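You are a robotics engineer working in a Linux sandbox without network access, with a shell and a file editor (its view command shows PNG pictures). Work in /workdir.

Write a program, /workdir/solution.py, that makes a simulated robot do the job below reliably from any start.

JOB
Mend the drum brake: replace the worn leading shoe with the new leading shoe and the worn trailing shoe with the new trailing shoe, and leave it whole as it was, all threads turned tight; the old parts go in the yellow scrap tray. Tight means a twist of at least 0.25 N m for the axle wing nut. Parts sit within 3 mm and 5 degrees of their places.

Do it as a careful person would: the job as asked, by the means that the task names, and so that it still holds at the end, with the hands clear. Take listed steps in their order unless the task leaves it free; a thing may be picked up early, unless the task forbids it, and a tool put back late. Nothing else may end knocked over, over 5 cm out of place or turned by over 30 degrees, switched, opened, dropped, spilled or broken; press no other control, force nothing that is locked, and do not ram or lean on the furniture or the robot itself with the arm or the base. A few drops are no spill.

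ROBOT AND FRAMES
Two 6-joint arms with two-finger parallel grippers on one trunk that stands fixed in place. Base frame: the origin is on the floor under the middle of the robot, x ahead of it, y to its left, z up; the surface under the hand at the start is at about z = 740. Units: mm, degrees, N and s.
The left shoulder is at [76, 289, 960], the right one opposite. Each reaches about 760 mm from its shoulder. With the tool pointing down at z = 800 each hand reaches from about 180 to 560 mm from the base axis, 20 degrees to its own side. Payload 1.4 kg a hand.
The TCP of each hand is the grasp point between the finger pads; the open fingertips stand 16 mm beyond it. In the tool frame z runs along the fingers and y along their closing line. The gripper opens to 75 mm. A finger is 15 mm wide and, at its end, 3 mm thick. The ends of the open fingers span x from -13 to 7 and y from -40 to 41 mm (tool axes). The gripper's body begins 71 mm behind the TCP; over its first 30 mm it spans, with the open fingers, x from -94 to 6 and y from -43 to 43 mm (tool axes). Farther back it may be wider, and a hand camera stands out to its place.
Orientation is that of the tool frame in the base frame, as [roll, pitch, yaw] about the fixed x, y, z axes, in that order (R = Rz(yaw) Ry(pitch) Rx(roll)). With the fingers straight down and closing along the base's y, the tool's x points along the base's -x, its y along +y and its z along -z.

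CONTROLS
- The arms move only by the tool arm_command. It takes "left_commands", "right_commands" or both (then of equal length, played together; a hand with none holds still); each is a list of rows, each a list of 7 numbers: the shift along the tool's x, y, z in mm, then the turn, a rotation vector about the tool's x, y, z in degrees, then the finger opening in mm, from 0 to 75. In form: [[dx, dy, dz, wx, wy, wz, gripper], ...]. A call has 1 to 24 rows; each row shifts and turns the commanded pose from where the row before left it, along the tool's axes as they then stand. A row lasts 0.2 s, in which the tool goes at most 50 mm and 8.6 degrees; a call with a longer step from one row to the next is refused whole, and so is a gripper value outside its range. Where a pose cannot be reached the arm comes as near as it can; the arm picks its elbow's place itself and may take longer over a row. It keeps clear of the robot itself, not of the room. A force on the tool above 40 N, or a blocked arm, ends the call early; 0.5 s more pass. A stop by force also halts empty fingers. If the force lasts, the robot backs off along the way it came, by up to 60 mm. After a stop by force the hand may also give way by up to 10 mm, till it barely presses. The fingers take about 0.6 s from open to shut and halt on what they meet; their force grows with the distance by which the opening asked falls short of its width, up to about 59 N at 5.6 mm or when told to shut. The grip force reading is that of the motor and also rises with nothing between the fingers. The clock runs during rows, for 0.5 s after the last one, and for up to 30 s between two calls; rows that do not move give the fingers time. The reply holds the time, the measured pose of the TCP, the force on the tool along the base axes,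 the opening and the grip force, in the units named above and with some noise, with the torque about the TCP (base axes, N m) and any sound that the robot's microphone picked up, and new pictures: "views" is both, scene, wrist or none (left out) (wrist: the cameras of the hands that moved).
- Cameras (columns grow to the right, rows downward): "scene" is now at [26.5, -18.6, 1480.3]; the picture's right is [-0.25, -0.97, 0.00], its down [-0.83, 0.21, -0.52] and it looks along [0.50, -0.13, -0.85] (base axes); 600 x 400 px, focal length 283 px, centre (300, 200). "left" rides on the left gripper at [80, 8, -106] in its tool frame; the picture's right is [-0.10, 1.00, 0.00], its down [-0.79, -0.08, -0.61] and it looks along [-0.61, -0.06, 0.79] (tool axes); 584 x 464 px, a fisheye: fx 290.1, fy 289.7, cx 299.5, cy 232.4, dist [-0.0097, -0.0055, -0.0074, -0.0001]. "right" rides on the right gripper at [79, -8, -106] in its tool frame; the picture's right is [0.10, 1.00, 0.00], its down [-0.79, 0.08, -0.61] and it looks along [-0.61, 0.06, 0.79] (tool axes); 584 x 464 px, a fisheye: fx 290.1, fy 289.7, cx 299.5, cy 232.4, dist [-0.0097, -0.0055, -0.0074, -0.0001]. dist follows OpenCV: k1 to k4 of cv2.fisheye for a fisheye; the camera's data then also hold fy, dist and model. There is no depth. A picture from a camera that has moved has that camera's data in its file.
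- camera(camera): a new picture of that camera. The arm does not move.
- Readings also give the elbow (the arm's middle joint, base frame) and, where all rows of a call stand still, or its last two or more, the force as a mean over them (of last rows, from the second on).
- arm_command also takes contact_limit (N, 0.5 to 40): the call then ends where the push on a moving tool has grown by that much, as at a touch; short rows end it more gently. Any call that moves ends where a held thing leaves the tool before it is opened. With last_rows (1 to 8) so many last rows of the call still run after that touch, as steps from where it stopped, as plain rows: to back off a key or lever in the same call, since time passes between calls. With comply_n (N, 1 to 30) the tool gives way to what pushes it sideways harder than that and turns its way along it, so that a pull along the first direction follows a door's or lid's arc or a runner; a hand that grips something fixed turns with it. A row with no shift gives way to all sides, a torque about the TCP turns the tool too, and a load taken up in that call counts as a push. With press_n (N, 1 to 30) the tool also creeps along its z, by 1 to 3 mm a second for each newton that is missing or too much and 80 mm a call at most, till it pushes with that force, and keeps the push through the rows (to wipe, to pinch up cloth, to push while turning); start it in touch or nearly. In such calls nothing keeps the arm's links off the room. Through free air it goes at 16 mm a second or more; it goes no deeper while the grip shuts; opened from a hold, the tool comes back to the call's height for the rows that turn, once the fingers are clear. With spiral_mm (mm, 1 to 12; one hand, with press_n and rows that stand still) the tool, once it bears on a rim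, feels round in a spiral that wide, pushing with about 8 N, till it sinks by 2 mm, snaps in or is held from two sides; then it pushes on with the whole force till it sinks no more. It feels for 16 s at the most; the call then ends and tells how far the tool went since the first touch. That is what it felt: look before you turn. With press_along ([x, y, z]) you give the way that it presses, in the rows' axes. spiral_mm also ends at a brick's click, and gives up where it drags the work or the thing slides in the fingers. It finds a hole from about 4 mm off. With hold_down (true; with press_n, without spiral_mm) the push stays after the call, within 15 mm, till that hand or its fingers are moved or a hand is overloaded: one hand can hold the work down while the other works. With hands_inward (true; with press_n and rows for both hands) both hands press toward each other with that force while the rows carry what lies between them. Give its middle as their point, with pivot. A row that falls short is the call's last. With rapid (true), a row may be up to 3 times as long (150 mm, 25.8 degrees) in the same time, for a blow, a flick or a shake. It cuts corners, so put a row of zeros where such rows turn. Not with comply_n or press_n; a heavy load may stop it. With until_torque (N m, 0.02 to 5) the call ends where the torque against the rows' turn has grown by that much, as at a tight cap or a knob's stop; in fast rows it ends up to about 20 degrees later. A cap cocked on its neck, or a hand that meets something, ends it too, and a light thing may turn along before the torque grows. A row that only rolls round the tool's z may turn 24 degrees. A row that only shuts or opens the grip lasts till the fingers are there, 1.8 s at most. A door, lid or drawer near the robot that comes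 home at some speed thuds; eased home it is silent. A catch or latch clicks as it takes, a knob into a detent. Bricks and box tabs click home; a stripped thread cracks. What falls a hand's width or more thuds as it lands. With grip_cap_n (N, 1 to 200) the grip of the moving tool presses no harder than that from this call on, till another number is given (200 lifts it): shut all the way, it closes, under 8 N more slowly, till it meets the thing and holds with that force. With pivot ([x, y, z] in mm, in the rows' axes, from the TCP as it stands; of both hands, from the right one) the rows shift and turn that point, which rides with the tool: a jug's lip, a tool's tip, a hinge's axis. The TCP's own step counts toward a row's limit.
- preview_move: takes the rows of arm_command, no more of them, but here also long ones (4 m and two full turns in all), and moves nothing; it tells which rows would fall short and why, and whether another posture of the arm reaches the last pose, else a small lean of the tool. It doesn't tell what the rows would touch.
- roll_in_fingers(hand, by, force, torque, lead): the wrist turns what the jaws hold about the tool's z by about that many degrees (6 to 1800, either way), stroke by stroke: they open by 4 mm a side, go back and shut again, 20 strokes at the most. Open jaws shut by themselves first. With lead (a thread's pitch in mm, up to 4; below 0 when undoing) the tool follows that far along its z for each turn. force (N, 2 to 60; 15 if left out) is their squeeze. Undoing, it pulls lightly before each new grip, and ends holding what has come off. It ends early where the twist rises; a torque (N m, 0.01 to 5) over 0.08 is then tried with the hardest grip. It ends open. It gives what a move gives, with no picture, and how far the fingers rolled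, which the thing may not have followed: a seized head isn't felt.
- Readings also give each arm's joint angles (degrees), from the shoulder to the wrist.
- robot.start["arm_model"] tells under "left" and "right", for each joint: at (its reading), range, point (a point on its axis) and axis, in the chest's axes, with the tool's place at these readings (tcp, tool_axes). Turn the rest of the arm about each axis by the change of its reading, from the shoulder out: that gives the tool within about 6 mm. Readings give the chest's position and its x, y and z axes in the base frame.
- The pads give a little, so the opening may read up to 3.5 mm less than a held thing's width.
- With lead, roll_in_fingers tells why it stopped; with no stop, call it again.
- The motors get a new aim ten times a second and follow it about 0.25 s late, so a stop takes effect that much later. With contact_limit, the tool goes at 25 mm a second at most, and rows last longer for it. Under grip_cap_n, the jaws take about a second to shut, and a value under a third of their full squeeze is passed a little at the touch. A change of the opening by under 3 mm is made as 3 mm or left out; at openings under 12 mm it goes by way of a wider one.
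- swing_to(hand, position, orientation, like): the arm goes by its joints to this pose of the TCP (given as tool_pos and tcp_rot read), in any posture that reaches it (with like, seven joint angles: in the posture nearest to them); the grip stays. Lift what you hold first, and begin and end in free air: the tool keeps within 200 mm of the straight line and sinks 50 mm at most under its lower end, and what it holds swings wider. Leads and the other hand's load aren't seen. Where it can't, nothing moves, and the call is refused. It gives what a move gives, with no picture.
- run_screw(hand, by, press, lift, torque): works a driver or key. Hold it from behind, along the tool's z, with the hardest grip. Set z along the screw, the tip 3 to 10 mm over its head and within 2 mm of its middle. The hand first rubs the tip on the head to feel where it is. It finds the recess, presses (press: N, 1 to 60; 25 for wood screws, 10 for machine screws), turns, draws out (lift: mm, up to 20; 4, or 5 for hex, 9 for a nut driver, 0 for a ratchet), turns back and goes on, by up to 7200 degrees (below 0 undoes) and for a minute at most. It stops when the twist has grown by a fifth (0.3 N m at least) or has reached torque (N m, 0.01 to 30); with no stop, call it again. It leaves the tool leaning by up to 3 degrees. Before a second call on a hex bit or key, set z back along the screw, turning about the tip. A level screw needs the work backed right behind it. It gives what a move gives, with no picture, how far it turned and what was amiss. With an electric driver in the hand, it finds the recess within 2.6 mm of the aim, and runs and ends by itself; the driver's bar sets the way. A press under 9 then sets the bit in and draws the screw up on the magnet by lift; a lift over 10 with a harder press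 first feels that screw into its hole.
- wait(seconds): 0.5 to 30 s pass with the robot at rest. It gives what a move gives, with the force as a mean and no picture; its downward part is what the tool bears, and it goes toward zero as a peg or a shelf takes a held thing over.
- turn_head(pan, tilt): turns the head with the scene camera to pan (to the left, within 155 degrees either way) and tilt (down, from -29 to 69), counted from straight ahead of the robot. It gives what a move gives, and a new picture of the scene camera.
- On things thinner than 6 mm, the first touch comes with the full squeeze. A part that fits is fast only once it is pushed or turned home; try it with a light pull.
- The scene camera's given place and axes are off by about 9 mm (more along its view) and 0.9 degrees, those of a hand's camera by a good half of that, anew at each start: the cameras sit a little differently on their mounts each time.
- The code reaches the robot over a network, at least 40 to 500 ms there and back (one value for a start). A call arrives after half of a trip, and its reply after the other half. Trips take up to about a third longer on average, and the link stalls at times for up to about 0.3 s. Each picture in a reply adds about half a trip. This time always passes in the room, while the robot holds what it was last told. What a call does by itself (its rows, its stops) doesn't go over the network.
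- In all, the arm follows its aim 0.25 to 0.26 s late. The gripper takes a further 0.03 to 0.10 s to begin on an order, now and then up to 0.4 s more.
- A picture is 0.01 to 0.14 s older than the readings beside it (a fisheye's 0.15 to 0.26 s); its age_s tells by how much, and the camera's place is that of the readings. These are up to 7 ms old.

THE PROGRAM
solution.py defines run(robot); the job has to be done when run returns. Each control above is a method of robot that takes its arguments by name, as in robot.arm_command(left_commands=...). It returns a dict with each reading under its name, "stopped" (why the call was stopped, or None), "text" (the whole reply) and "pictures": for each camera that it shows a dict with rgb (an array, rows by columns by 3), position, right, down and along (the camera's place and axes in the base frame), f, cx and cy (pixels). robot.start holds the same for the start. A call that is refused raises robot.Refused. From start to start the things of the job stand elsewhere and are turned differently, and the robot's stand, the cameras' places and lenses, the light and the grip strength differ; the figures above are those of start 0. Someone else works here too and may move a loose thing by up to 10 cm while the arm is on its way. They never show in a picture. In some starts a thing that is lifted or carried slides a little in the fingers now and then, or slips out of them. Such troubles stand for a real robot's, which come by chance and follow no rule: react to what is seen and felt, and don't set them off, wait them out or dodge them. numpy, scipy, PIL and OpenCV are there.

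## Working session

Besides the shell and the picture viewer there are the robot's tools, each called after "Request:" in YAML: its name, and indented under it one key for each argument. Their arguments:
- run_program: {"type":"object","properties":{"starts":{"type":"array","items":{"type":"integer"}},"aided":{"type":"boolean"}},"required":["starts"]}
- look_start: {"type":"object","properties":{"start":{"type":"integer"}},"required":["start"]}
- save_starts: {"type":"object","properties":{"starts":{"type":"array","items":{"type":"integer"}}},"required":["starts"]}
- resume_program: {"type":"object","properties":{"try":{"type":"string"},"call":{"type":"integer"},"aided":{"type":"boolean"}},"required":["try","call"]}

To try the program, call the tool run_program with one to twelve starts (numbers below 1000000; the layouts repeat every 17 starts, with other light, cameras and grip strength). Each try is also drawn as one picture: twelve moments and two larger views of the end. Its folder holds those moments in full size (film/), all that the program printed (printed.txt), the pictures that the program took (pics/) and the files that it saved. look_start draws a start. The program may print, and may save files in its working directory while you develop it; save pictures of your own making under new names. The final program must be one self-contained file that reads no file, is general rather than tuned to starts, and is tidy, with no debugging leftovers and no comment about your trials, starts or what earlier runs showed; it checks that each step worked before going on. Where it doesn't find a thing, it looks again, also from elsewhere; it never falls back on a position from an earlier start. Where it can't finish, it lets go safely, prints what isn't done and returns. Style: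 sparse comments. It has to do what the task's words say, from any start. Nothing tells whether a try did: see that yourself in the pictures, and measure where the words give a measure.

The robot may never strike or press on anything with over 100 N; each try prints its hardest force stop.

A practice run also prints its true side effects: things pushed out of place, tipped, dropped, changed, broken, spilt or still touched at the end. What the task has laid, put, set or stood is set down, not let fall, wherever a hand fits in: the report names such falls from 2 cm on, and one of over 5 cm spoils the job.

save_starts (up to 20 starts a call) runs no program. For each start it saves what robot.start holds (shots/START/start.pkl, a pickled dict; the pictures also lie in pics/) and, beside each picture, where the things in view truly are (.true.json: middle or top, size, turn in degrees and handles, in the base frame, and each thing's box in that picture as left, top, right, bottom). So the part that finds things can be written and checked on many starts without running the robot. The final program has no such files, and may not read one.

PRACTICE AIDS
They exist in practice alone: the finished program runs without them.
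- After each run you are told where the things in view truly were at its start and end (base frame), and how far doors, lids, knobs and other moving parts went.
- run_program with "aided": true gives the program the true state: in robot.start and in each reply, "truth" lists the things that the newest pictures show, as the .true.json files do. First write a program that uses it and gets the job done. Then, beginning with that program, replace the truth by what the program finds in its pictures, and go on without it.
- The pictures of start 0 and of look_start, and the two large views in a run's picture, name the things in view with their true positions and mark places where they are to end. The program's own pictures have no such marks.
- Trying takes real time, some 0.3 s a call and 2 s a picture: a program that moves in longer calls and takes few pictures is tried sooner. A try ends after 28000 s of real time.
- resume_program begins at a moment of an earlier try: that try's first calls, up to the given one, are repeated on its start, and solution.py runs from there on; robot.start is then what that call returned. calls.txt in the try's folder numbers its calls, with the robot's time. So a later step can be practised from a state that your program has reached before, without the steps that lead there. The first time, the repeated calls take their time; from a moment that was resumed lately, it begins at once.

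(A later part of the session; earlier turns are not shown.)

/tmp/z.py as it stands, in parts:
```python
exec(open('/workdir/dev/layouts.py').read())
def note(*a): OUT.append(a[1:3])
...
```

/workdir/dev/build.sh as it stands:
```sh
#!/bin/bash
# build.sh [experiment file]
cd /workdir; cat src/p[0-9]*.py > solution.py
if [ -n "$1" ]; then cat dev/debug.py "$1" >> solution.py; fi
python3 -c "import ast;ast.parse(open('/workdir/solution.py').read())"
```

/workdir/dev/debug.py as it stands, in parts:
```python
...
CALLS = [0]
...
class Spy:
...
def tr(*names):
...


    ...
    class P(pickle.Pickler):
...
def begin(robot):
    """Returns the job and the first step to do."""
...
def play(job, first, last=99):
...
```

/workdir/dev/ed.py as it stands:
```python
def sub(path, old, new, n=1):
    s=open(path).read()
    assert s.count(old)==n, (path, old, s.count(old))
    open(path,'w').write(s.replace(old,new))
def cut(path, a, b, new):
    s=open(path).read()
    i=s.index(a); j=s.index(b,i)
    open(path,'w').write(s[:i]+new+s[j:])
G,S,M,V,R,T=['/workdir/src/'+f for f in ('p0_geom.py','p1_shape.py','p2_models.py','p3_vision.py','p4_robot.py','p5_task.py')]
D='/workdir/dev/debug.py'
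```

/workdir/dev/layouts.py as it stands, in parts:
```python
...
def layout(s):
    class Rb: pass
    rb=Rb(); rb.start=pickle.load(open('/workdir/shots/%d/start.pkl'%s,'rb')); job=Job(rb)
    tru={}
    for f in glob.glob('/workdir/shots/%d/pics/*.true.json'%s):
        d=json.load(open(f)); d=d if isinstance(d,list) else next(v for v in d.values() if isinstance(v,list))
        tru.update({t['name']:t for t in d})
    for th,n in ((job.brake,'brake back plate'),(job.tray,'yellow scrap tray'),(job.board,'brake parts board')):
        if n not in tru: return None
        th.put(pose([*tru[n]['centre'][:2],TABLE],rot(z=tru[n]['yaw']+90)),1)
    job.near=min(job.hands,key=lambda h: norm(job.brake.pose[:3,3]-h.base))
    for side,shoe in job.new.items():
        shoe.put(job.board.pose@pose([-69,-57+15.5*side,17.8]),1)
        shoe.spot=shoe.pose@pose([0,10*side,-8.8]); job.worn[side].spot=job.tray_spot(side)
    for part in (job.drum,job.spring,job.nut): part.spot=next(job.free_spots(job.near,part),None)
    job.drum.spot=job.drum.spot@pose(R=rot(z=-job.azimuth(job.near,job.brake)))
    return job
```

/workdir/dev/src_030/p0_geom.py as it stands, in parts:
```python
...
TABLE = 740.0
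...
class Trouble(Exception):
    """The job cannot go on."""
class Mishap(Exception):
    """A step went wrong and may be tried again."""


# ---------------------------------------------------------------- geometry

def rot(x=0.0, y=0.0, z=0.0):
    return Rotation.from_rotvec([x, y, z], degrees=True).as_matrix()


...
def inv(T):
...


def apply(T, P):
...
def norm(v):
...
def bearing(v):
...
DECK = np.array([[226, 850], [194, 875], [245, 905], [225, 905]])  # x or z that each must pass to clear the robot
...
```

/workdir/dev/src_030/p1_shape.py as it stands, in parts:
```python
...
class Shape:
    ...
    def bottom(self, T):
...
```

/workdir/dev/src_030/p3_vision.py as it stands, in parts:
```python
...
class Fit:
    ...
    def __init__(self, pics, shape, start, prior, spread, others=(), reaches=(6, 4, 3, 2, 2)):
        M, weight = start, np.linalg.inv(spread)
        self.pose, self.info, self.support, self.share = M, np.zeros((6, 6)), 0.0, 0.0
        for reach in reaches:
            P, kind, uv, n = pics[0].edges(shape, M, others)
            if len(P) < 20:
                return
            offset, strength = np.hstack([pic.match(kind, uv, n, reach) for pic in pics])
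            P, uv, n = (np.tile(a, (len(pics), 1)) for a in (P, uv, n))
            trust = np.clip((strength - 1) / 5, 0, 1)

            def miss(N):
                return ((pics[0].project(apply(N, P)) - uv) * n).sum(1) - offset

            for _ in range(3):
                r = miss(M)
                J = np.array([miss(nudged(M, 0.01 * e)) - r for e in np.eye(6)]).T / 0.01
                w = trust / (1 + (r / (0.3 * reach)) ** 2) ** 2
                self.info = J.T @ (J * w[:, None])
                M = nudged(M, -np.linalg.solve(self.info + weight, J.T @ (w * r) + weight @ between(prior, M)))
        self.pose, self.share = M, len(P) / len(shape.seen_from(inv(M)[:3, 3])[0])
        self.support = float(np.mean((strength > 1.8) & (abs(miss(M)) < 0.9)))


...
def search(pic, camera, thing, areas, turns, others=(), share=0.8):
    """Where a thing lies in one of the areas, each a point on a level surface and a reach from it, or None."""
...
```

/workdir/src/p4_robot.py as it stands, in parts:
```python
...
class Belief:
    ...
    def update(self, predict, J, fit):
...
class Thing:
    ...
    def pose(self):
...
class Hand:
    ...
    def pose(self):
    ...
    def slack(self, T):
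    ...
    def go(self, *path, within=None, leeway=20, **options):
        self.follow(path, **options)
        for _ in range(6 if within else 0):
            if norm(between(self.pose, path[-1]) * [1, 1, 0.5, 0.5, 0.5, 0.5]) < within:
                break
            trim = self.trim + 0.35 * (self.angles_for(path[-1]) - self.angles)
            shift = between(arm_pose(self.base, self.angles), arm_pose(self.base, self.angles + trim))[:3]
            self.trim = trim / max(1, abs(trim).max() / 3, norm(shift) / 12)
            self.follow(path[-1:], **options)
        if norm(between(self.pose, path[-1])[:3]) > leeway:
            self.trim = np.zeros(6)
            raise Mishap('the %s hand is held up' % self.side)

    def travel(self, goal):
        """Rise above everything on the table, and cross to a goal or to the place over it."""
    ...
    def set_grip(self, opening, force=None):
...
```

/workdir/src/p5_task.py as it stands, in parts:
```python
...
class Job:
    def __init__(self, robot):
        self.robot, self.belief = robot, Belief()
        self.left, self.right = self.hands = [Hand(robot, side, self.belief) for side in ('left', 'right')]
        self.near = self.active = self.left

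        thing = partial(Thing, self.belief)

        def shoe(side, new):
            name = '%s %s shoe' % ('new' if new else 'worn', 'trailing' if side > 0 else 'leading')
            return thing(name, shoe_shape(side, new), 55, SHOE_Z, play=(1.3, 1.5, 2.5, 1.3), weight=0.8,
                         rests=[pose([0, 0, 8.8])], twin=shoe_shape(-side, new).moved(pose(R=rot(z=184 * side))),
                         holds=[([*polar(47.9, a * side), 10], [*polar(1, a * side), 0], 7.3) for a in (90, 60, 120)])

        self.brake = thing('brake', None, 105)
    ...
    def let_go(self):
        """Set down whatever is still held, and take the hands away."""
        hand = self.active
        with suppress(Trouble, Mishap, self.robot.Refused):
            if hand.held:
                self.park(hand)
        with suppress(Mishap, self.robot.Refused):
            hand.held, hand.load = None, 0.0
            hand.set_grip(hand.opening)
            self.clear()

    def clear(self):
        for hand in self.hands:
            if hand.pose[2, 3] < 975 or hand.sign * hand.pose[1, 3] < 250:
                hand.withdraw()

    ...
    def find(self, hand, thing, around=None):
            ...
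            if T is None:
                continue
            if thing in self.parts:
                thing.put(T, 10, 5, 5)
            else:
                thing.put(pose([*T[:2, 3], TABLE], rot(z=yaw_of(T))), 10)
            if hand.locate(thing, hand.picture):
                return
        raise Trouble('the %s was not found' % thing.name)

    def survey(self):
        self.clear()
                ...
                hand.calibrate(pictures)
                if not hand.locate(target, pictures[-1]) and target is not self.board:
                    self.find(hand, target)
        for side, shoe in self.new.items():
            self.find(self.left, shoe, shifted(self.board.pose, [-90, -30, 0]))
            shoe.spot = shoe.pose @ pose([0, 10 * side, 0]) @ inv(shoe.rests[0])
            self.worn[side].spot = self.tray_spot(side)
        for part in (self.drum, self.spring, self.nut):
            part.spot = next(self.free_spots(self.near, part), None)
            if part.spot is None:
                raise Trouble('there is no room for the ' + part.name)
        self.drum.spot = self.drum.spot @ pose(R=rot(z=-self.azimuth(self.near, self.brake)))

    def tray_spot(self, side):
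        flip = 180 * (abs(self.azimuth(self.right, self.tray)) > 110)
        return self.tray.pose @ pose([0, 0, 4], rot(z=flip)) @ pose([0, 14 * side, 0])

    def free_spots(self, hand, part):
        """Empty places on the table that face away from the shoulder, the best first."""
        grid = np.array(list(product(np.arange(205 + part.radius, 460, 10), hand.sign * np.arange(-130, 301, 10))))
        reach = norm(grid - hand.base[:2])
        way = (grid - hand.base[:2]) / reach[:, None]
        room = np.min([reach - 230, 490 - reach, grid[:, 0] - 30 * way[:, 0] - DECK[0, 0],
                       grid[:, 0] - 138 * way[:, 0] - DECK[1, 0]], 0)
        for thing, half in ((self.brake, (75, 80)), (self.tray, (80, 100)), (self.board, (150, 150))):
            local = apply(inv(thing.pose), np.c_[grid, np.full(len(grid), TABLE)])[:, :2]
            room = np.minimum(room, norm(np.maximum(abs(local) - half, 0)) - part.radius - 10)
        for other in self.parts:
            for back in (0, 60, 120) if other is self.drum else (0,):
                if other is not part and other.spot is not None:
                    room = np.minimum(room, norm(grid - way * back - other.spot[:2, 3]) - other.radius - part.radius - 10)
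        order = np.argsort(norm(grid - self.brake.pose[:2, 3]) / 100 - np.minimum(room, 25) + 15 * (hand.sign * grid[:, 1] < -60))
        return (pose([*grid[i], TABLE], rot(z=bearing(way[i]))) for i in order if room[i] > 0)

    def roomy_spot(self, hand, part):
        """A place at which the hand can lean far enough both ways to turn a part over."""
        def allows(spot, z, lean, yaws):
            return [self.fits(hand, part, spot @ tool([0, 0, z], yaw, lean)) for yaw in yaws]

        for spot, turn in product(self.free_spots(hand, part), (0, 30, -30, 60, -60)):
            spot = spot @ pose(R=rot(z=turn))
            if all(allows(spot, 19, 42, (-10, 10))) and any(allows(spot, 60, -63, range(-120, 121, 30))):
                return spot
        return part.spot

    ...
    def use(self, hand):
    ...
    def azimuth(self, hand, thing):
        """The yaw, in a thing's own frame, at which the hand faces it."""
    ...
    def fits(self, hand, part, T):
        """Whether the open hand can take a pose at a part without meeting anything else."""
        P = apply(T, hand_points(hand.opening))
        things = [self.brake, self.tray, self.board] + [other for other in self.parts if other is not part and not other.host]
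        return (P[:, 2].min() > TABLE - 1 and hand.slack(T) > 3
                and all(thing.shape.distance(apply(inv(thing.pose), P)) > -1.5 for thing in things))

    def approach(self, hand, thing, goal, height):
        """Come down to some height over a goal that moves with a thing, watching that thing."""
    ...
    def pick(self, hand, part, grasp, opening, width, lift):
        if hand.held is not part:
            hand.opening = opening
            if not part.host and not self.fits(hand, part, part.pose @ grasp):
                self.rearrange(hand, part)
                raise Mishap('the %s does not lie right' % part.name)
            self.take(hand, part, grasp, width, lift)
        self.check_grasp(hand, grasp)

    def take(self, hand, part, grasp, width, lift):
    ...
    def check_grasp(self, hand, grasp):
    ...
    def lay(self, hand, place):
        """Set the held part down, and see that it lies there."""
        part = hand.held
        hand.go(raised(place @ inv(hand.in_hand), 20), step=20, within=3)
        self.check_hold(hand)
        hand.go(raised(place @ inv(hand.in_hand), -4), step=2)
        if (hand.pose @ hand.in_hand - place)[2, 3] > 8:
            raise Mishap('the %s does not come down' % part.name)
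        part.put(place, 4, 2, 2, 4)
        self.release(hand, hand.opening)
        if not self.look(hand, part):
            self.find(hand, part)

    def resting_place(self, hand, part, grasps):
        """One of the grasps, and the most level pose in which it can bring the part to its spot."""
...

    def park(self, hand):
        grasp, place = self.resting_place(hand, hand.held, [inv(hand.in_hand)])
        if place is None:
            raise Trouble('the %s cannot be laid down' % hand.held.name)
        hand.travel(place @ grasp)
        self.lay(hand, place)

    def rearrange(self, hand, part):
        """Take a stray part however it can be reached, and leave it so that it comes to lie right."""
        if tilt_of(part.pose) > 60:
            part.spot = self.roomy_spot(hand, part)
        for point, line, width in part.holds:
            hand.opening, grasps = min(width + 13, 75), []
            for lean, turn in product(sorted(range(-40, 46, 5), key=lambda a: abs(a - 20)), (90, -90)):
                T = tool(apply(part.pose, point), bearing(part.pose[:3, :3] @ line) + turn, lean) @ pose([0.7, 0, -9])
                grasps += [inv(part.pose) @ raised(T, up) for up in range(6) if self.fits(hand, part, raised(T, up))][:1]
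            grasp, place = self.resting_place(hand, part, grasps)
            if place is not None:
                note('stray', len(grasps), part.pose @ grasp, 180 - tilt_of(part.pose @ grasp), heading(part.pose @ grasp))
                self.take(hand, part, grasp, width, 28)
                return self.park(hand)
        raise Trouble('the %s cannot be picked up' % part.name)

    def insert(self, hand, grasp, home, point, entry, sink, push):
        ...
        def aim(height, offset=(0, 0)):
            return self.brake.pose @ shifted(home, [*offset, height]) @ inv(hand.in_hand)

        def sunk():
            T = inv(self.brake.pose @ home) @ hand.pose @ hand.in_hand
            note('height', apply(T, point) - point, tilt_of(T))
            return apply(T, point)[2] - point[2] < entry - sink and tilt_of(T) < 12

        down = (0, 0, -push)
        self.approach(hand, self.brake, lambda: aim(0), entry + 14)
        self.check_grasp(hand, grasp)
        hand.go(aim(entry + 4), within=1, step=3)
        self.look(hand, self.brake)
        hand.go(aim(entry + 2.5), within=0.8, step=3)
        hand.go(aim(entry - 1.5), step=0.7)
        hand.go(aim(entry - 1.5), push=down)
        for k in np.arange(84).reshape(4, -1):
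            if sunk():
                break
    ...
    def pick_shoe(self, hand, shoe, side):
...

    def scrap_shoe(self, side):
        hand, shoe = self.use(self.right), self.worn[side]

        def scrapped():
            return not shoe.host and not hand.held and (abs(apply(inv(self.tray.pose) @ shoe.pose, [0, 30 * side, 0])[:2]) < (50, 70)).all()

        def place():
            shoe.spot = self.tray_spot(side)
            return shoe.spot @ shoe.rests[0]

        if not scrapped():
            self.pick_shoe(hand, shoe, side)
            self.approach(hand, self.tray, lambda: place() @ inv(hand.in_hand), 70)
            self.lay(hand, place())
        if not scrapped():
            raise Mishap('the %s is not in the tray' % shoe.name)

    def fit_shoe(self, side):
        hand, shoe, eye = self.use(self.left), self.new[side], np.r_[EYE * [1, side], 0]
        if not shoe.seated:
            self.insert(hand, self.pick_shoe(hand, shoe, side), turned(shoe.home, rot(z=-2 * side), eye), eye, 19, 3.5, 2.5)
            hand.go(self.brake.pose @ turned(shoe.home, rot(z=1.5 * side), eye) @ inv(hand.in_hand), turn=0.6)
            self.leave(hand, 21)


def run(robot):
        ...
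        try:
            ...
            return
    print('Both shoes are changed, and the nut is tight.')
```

```bash
cd /workdir; ls runs/030_start218; grep -l "NOTHELD" runs/*/printed.txt; for f in $(grep -l "NOTHELD" runs/*/printed.txt); do echo "== $f"; grep -B2 -A3 -m2 "NOTHELD" $f | cut -c1-170; done | head -80; sed -n 1,12p runs/030_start218/calls.txt | cut -c1-250
```

```text
calls.txt
film
film.png
log.pkl
ov001.jpg
ov002.jpg
ov003.jpg
ov004.jpg
ov005.jpg
ov006.jpg
ov007.jpg
ov008.jpg
ov009.jpg
ov010.jpg
ov011.jpg
ov012.jpg
ov013.jpg
ov014.jpg
ov015.jpg
ov016.jpg
ov017.jpg
ov018.jpg
ov019.jpg
ov020.jpg
ov021.jpg
ov022.jpg
ov023.jpg
ov024.jpg
ov025.jpg
ov026.jpg
ov027.jpg
ov028.jpg
ov029.jpg
ov030.jpg
ov031.jpg
ov032.jpg
ov033.jpg
ov034.jpg
ov035.jpg
ov036.jpg
ov037.jpg
ov038.jpg
ov039.jpg
ov040.jpg
ov041.jpg
ov042.jpg
ov043.jpg
ov044.jpg
ov045.jpg
ov046.jpg
ov047.jpg
ov048.jpg
ov049.jpg
ov050.jpg
ov051.jpg
ov052.jpg
ov053.jpg
ov054.jpg
ov055.jpg
ov056.jpg
ov057.jpg
ov058.jpg
ov059.jpg
ov060.jpg
ov061.jpg
ov062.jpg
ov063.jpg
ov064.jpg
ov065.jpg
ov066.jpg
ov067.jpg
ov068.jpg
ov069.jpg
ov070.jpg
ov071.jpg
ov072.jpg
ov073.jpg
ov074.jpg
ov075.jpg
ov076.jpg
ov077.jpg
ov078.jpg
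ov079.jpg
ov080.jpg
ov081.jpg
ov082.jpg
ov083.jpg
ov084.jpg
ov085.jpg
ov086.jpg
ov087.jpg
ov088.jpg
ov089.jpg
ov090.jpg
ov091.jpg
ov092.jpg
ov093.jpg
ov094.jpg
ov095.jpg
ov096.jpg
ov097.jpg
ov098.jpg
ov099.jpg
ov100.jpg
ov101.jpg
ov102.jpg
ov103.jpg
ov104.jpg
ov105.jpg
ov106.jpg
ov107.jpg
ov108.jpg
ov109.jpg
ov110.jpg
ov111.jpg
ov112.jpg
ov113.jpg
ov114.jpg
ov115.jpg
ov116.jpg
ov117.jpg
ov118.jpg
ov119.jpg
ov120.jpg
ov121.jpg
ov122.jpg
ov123.jpg
ov124.jpg
ov125.jpg
ov126.jpg
ov127.jpg
ov128.jpg
ov129.jpg
ov130.jpg
ov131.jpg
ov132.jpg
ov133.jpg
ov134.jpg
ov135.jpg
ov136.jpg
ov137.jpg
ov138.jpg
ov139.jpg
ov140.jpg
ov141.jpg
ov142.jpg
ov143.jpg
ov144.jpg
ov145.jpg
ov146.jpg
ov147.jpg
ov148.jpg
ov149.jpg
ov150.jpg
ov151.jpg
ov152.jpg
ov153.jpg
ov154.jpg
ov155.jpg
ov156.jpg
ov157.jpg
ov158.jpg
pics
printed.txt
solution.py
st01_22.pkl
st02_177.pkl
st03_200.pkl
st04_229.pkl
st05_260.pkl
st06_303.pkl
st07_352.pkl
st08_389.pkl
st09_428.pkl
st10_480.pkl
st11_518.pkl
st12_669.pkl
st13_670.pkl
runs/026_start1/printed.txt
runs/026_start4/printed.txt
runs/027_start102/printed.txt
runs/027_start109/printed.txt
runs/030_start218/printed.txt
== runs/026_start1/printed.txt
  !! call 334 arm_command {'stopped': 'stopped in row 11 (left hand): the held thing left the tool; the commanded pose is now the measured one'}
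    MISHAP stopped in row 11 (left hand): the held thing left the tool; the commanded pose is now the measured one @334
   73 l NOTHELD new trailing shoe sup 0.35 sh 0.78 d [ -1.3   0.5  -5.4 -17.9 -31.1  -1.4] at [490.3 248.4  43.5] [-0.  -0.7 -0.5] @336
    search new trailing shoe [493.8 239.6 755.1   0.3  -0.7  -5.5] 9s @340
   74 l see new trailing shoe sup 0.91 sh 1.00 d [-0.  -0.   0.1 -0.1  0.   0. ] at [493.8 239.6  15.2] [ 0.2 -0.7 -5.5] @340
    lean 20 @340
== runs/026_start4/printed.txt
  !! call 266 arm_command {'stopped': 'stopped in row 9 (left hand): the held thing left the tool; the commanded pose is now the measured one'}
    MISHAP stopped in row 9 (left hand): the held thing left the tool; the commanded pose is now the measured one @266
   53 l NOTHELD new leading shoe sup 0.44 sh 0.92 d [-1.2  2.7 -4.1 16.8 23.9  1.6] at [475.7 132.6  39. ] [-0.1 -0.4  1.4] @268
    search new leading shoe [470.3 142.1 752.4  -0.6  -0.2  -0.6] 9s @272
   54 l see new leading shoe sup 0.84 sh 1.00 d [-0.1  0.1  0.2  0.   0.1 -0.1] at [470.2 142.2  12.6] [-0.6 -0.1 -0.7] @272
    lean 28 @272
--
  !! call 286 arm_command {'stopped': 'stopped in row 4 (left hand): the held thing left the tool; the commanded pose is now the measured one'}
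    MISHAP stopped in row 4 (left hand): the held thing left the tool; the commanded pose is now the measured one @286
   58 l NOTHELD new leading shoe sup 0.40 sh 0.79 d [ 2.9  0.8 13.3  7.8  9.5 -1.4] at [469.7 141.2 118.7] [ 0.1 -0.1 -1. ] @288
    search new leading shoe [411.  150.4 753.7  -0.2   0.9  25.8] 10s @292
   59 l see new leading shoe sup 0.86 sh 1.00 d [ 0.   0.   0.1 -0.   0.2 -0.1] at [411.  150.4  13.8] [-0.2  1.1 25.7] @292
    lean 28 @292
== runs/027_start102/printed.txt
  !! call 272 arm_command {'stopped': 'stopped in row 11 (left hand): the held thing left the tool; the commanded pose is now the measured one'}
    MISHAP stopped in row 11 (left hand): the held thing left the tool; the commanded pose is now the measured one @272
   53 l NOTHELD new leading shoe sup 0.31 sh 0.92 d [ 0.1  4.5 -5.7 19.2 32.6  1.7] at [478.6 167.6  44.5] [ 0.2 -0.5 -0.5] @274
    search new leading shoe [468.4 178.9 755.2   0.2   0.1  -1.2] 9s @278
   54 l see new leading shoe sup 0.83 sh 1.00 d [-0.1  0.1  0.3  0.1  0.2 -0.1] at [468.4 179.   15.5] [ 0.3  0.2 -1.2] @278
    lean 22 @278
== runs/027_start109/printed.txt
  !! call 220 arm_command {'stopped': 'stopped in row 4 (right hand): the held thing left the tool; the commanded pose is now the measured one', 'heard': 'thud'}
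    MISHAP stopped in row 4 (right hand): the held thing left the tool; the commanded pose is now the measured one @220
   40 r NOTHELD spring sup 0.07 sh 0.88 d [ -5.2  -4.   -3.4   8.4  -4.7 -10.4] at [ 340.9 -179.5   85.3] [-2.6 12.8 23.5] @222
    search spring [ 343.4 -194.   744.    11.9    4.6 -159.2] 3s @226
   41 r see spring sup 0.91 sh 1.00 d [ 0.7 -0.  -0.1  0.  -0.1 -0. ] at [ 343.  -194.1    6.5] [  18.1    3.3 -158.7] @226
STEP 4 scrap the worn leading shoe @226 t 457
== runs/030_start218/printed.txt
  !! call 315 arm_command {'stopped': 'stopped in row 11 (right hand): the held thing left the tool; the commanded pose is now the measured one'}
    MISHAP stopped in row 11 (right hand): the held thing left the tool; the commanded pose is now the measured one @315
   66 r NOTHELD worn trailing shoe sup 0.35 sh 0.94 d [-11.   -6.6  -3.9  -5.6  14.1  -0. ] at [474.2  29.7  76.5] [ 0.7 -0.5 -0.7] @317
   67 r see brake sup 0.68 sh 0.99 d [ 1.1 -0.9 -0.5 -0.3  0.4  0.1] at [471.   27.7  -0.2] [ 0.1  0.2 -0.3] @321
   68 r meas worn trailing shoe sup 0.87 sh 0.91 d [-0.   2.1 10.  -5.8 -4.1 -1.9] @321
    seat [-0.   2.1 55.  -5.8 -4.1 -1.9] @321
1 2.3 s arm_command
2 4.7 s arm_command
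3 6.1 s turn_head
4 21.0 s arm_command
5 22.1 s wait
6 22.2 s camera
7 26.1 s arm_command
8 27.1 s wait
9 27.2 s camera
10 29.7 s arm_command
11 32.6 s arm_command
12 33.7 s wait
```

```bash
cd /workdir; python3 - <<'E'
import re,glob,numpy as np
for f in sorted(glob.glob('runs/02[4-9]_*/printed.txt')+glob.glob('runs/030_*/printed.txt')):
    last={}; out=[]; step=''
    for l in open(f):
        if l.startswith('STEP'): step=l.split()[1]
        m=re.search(r' (see|held|NOTHELD) (.*?) sup .* at \[(.*?)\] .*@(\d+)',l)
        if not m: continue
        p=np.array(m[3].split(),float)
        if m[1]=='see' and m[2] in last and last[m[2]][1]=='see' and np.linalg.norm(p-last[m[2]][0])>18: out.append('%s s%s %s->%s'%(m[2],step,last[m[2]][0][:2].round(),p[:2].round()))
        last[m[2]]=(p,m[1])
    if out: print(f[5:17],out)
E
```

```text
027_start104 ['new trailing shoe s7 [476. 316.]->[489. 229.]']
027_start109 ['new leading shoe s5 [487. 144.]->[545. 148.]']
030_start218 ['drum s9 [299. -63.]->[ 263. -134.]']
030_start220 ['spring s8 [ 283. -110.]->[ 301. -116.]']
```

```bash
cd /workdir; cat > /tmp/e.py <<'E'
exec(open('/workdir/dev/ed.py').read())
sub(T,"hand.sign * hand.pose[1, 3] < 250","hand.sign * hand.pose[1, 3] < 305")
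# slide check only where the grasp matters
sub(T,"""            self.take(hand, part, grasp, width, lift)
        self.check_grasp(hand, grasp)
""","""            self.take(hand, part, grasp, width, lift)
""")
sub(T,"""        down = (0, 0, -push)
        self.approach(""","""        down = (0, 0, -push)
        self.check_grasp(hand, grasp)
        self.approach(""")
sub(T,"""            self.pick_shoe(hand, shoe, side)
            self.approach(hand, self.tray""","""            self.check_grasp(hand, self.pick_shoe(hand, shoe, side))
            self.approach(hand, self.tray""")
sub(T,"return (P[:, 2].min() > TABLE - 1 and hand.slack(T) > 3","return (P[:, 2].min() > min(TABLE, part.shape.bottom(part.pose)) - 1 and hand.slack(T) > 3")
cut(T,"    def free_spots(","    def roomy_spot(",'''    def room(self, hand, part, places):
        """How much space is left for a part, and for the hand at it, at these places on the table."""
        reach = norm(places - hand.base[:2])
        way = (places - hand.base[:2]) / reach[:, None]
        gaps = [reach - 230, 490 - reach, places[:, 0] - 30 * way[:, 0] - DECK[0, 0], places[:, 0] - 138 * way[:, 0] - DECK[1, 0]]
        gaps += [norm(places - spot[:2, 3]) - part.radius - 40 for spot in self.blocked]
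        for thing, half in ((self.brake, (75, 80)), (self.tray, (80, 100)), (self.board, (150, 150))):
            local = apply(inv(thing.pose), np.c_[places, np.full(len(places), TABLE)])[:, :2]
            gaps.append(norm(np.maximum(abs(local) - half, 0)) - part.radius - 10)
        for other in self.parts:
            T = other.spot if other.host else other.pose
            for back in (0, 60, 120) if other is self.drum else (0,):
                if other is not part and T is not None:
                    gaps.append(norm(places - way * back - T[:2, 3]) - other.radius - part.radius - 10)
        return np.min(gaps, 0)

    def free_spots(self, hand, part):
        """Empty places on the table that face away from the shoulder, the best first."""
        grid = np.array(list(product(np.arange(205 + part.radius, 460, 10), hand.sign * np.arange(-130, 301, 10))))
        room, turn = self.room(hand, part, grid), -self.azimuth(hand, self.brake) * (part is self.drum)
        order = np.argsort(norm(grid - self.brake.pose[:2, 3]) / 100 - np.minimum(room, 25) + 15 * (hand.sign * grid[:, 1] < -60))
        return (pose([*grid[i], TABLE], rot(z=turn + bearing(grid[i] - hand.base[:2]))) for i in order if room[i] > 0)

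    def allot(self, hand, part):
        part.spot = next(self.free_spots(hand, part), None)
        if part.spot is None:
            raise Trouble('there is no room for the ' + part.name)

''')
cut(T,"""            part.spot = next(self.free_spots(self.near, part), None)""","    def tray_spot","""            self.allot(self.near, part)

""")
sub(T,"self.near = self.active = self.left\n","self.near = self.active = self.left\n        self.blocked, self.doubts = [], []\n")
sub(T,"""    def park(self, hand):
        grasp, place = self.resting_place(hand, hand.held, [inv(hand.in_hand)])
        if place is None:
            raise Trouble('the %s cannot be laid down' % hand.held.name)
        hand.travel(place @ grasp)
        self.lay(hand, place)
""","""    def park(self, hand):
        part = hand.held
        if part.spot is None or part not in self.shoes and self.room(hand, part, part.spot[None, :2, 3]) < -10:
            self.allot(hand, part)
        try:
            grasp, place = self.resting_place(hand, part, [inv(hand.in_hand)])
            if place is None:
                raise Blocked('the %s cannot be laid down' % part.name)
            hand.travel(place @ grasp)
            self.lay(hand, place)
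        except Blocked:
            self.blocked.append(part.spot)
            part.spot = None
            raise
""")
sub(T,"""            raise Mishap('the %s does not come down' % part.name)""","""            raise Blocked('the %s does not come down' % part.name)""")
sub(T,"""[2, 3] > 8:""","""[2, 3] > (24 if part in self.worn.values() else 8):""")
sub(R,"raise Mishap('the %s hand is held up' % self.side)","raise Blocked('the %s hand is held up' % self.side)")
sub(G,'''    """A step went wrong and may be tried again."""
''','''    """A step went wrong and may be tried again."""


class Blocked(Mishap):
    """Something is in the way."""
''')
sub(T,"""        with suppress(Trouble, Mishap, self.robot.Refused):
            if hand.held:
                self.park(hand)
""","""        for _ in range(3):
            with suppress(Trouble, Mishap, self.robot.Refused):
                if hand.held:
                    self.park(hand)
""")
sub(T,"""        raise Trouble('the %s was not found' % thing.name)

    def survey""","""        if not (thing in self.worn.values() and self.in_tray(thing)):
            raise Trouble('the %s was not found' % thing.name)
        self.doubts.append('the %s was left over the tray but is not seen in it' % thing.name)

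    def survey""")
cut(T,"    def scrap_shoe","    def fit_shoe",'''    def in_tray(self, shoe):
        middle = np.vstack(shoe.shape.edges)[:, :3].mean(0)
        return not shoe.host and (abs(apply(inv(self.tray.pose) @ shoe.pose, middle)[:2]) < (50, 70)).all()

    def scrap_shoe(self, side):
        hand, shoe = self.use(self.right), self.worn[side]

        def place():
            shoe.spot = self.tray_spot(side)
            return shoe.spot @ shoe.rests[0]

        if hand.held or not self.in_tray(shoe):
            self.check_grasp(hand, self.pick_shoe(hand, shoe, side))
            self.approach(hand, self.tray, lambda: place() @ inv(hand.in_hand), 70)
            self.lay(hand, place())
        if not self.in_tray(shoe):
            raise Mishap('the %s is not in the tray' % shoe.name)

''')
sub(T,"""    print('Both shoes are changed, and the nut is tight.')""","""    print('; '.join(['Both shoes are changed, and the nut is tight', *job.doubts]) + '.')""")
sub(T,"""            part.spot = self.roomy_spot(hand, part)
""","""            part.spot = self.roomy_spot(hand, part)
        if part.spot is None:
            self.allot(hand, part)
""")
sub(T,"""        if part.spot is None or part not in self.shoes and self.room(hand, part, part.spot[None, :2, 3]) < -10:
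            self.allot(hand, part)
        try:""","""        self.allot(hand, part)
        try:""")
sub(T,"""        if part.spot is None:
            self.allot(hand, part)
""","""        self.allot(hand, part)
""")
sub(T,"""    def allot(self, hand, part):
        part.spot = next(self.free_spots(hand, part), None)
""","""    def allot(self, hand, part):
        \"\"\"Give a part a new spot if it has none, or if something has come to lie there.\"\"\"
        if part.spot is None or part not in self.shoes and self.room(hand, part, part.spot[None, :2, 3]) < -10:
            part.spot = next(self.free_spots(hand, part), None)
""")
sub('/workdir/dev/layouts.py',"""    for part in (job.drum,job.spring,job.nut): part.spot=next(job.free_spots(job.near,part),None)
    job.drum.spot=job.drum.spot@pose(R=rot(z=-job.azimuth(job.near,job.brake)))
""","""    for part in (job.drum,job.spring,job.nut): job.allot(job.near,part)
""")
E
python3 /tmp/e.py; python3 /tmp/z.py | cut -c1-150 | head -8; python3 - <<'E'
exec(open('/workdir/dev/layouts.py').read())
j=layout(3)
for sh in j.shoes: print(sh.name,np.vstack(sh.shape.edges)[:, :3].mean(0))
E
cat > dev/t4.py <<'E'


_rng = [None]
PLAN, LIFTS = {}, {}
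_lift, _drive = Job.lift, Hand.drive


class Seq:
    def __init__(self, v): self.v = list(v)
    def __float__(self): return float(self.v.pop(0) if len(self.v) > 1 else self.v[0])


def lift(self, hand, part, height):
    key = part.name + ('-out' if part.host else '-in')
    LIFTS['now'] = key
    return _lift(self, hand, part, height)


def drive(self, aims, **options):
    key = LIFTS.get('now')
    if self.held and key in PLAN and len(aims) > 4:
        if PLAN[key] < len(aims) - 3:
            n, g = min(PLAN.pop(key), 20), self.grip
            self.grip = Seq([g] * n + [min(self.width + 12, 75)])
            try:
                _drive(self, aims[:n + 3])
            except Mishap:
                pass
            print('    INJECT', key, (self.pose @ self.in_hand)[:3, 3] - [0, 0, TABLE], '@%d' % CALLS[0])
            self.set_grip(0)
            raise Mishap('injected')
        PLAN[key] = max(0, PLAN[key] - (len(aims) - 3))
    return _drive(self, aims, **options)


Job.lift, Hand.drive = lift, drive
_recover = Job.recover


def recover(self, hand):
    part = hand.held
    try:
        _recover(self, hand)
    finally:
        if part: tr(part.name)


Job.recover = recover


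def run(robot):
    rng = np.random.default_rng(int(abs(robot.start['left_force'][0] * 1000 + robot.start['pictures']['left']['rgb'].sum())))
    keys = ['nut-out', 'drum-out', 'spring-out', 'worn leading shoe-out', 'worn trailing shoe-out', 'new leading shoe-in',
            'new trailing shoe-in', 'spring-in', 'drum-in', 'nut-in']
    if robot.start['t'] < 1:
        PLAN.update({str(k): int(rng.integers(10, 34)) for k in rng.choice(keys, 3, replace=False)})
    print('PLAN', PLAN)
    job, first = begin(robot)
    play(job, first, 11)
    tr('')
E
dev/build.sh dev/t4.py; cp -r src dev/src_031
```

```text
0 r [array([319.,  10.]), array([ 343., -130.]), array([ 373., -230.])] [(0, 0), (0, 0), (0, 0)] 111111111111111 [20, 20, 20] roomy True
1 l [array([349., -10.]), array([333., 120.]), array([343., 210.])] [(0, 0), (0, 0), (0, 0)] 111111111111111 [20, 22, 22] roomy True
2 l [array([349.,  70.]), array([283., -60.]), array([343., 190.])] [(0, 0), (0, 0), (0, 0)] 111111111111111 [20, 20, 20] roomy True
3 r [array([329., -80.]), array([273.,  60.]), array([ 333., -200.])] [(0, 0), (0, 0), (0, 0)] 111111111111111 [20, 20, 20] roomy True
4 r [array([329., -90.]), array([ 353., -230.]), array([283.,  60.])] [(0, 0), (0, 0), (0, 0)] 111111111111111 [20, 20, 20] roomy True
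5 l [array([319.,  40.]), array([343., 170.]), array([343., 260.])] [(0, 0), (0, 0), (0, 0)] 111111111111111 [20, 20, 20] roomy True
6 l [array([329.,  50.]), array([333., 180.]), array([343., 270.])] [(0, 0), (0, 0), (0, 0)] 111111111111111 [20, 20, 20] roomy True
7 r [array([339., -60.]), array([ 343., -200.]), array([ 353., -300.])] [(0, 0), (0, 0), (0, 0)] 111111111111111 [20, 20, 20] roomy True
worn leading shoe [ -0.2 -29.2   3.6]
worn trailing shoe [-0.2 29.2  3.6]
new leading shoe [ -0.2 -29.2   3.6]
new trailing shoe [-0.2 29.2  3.6]
```

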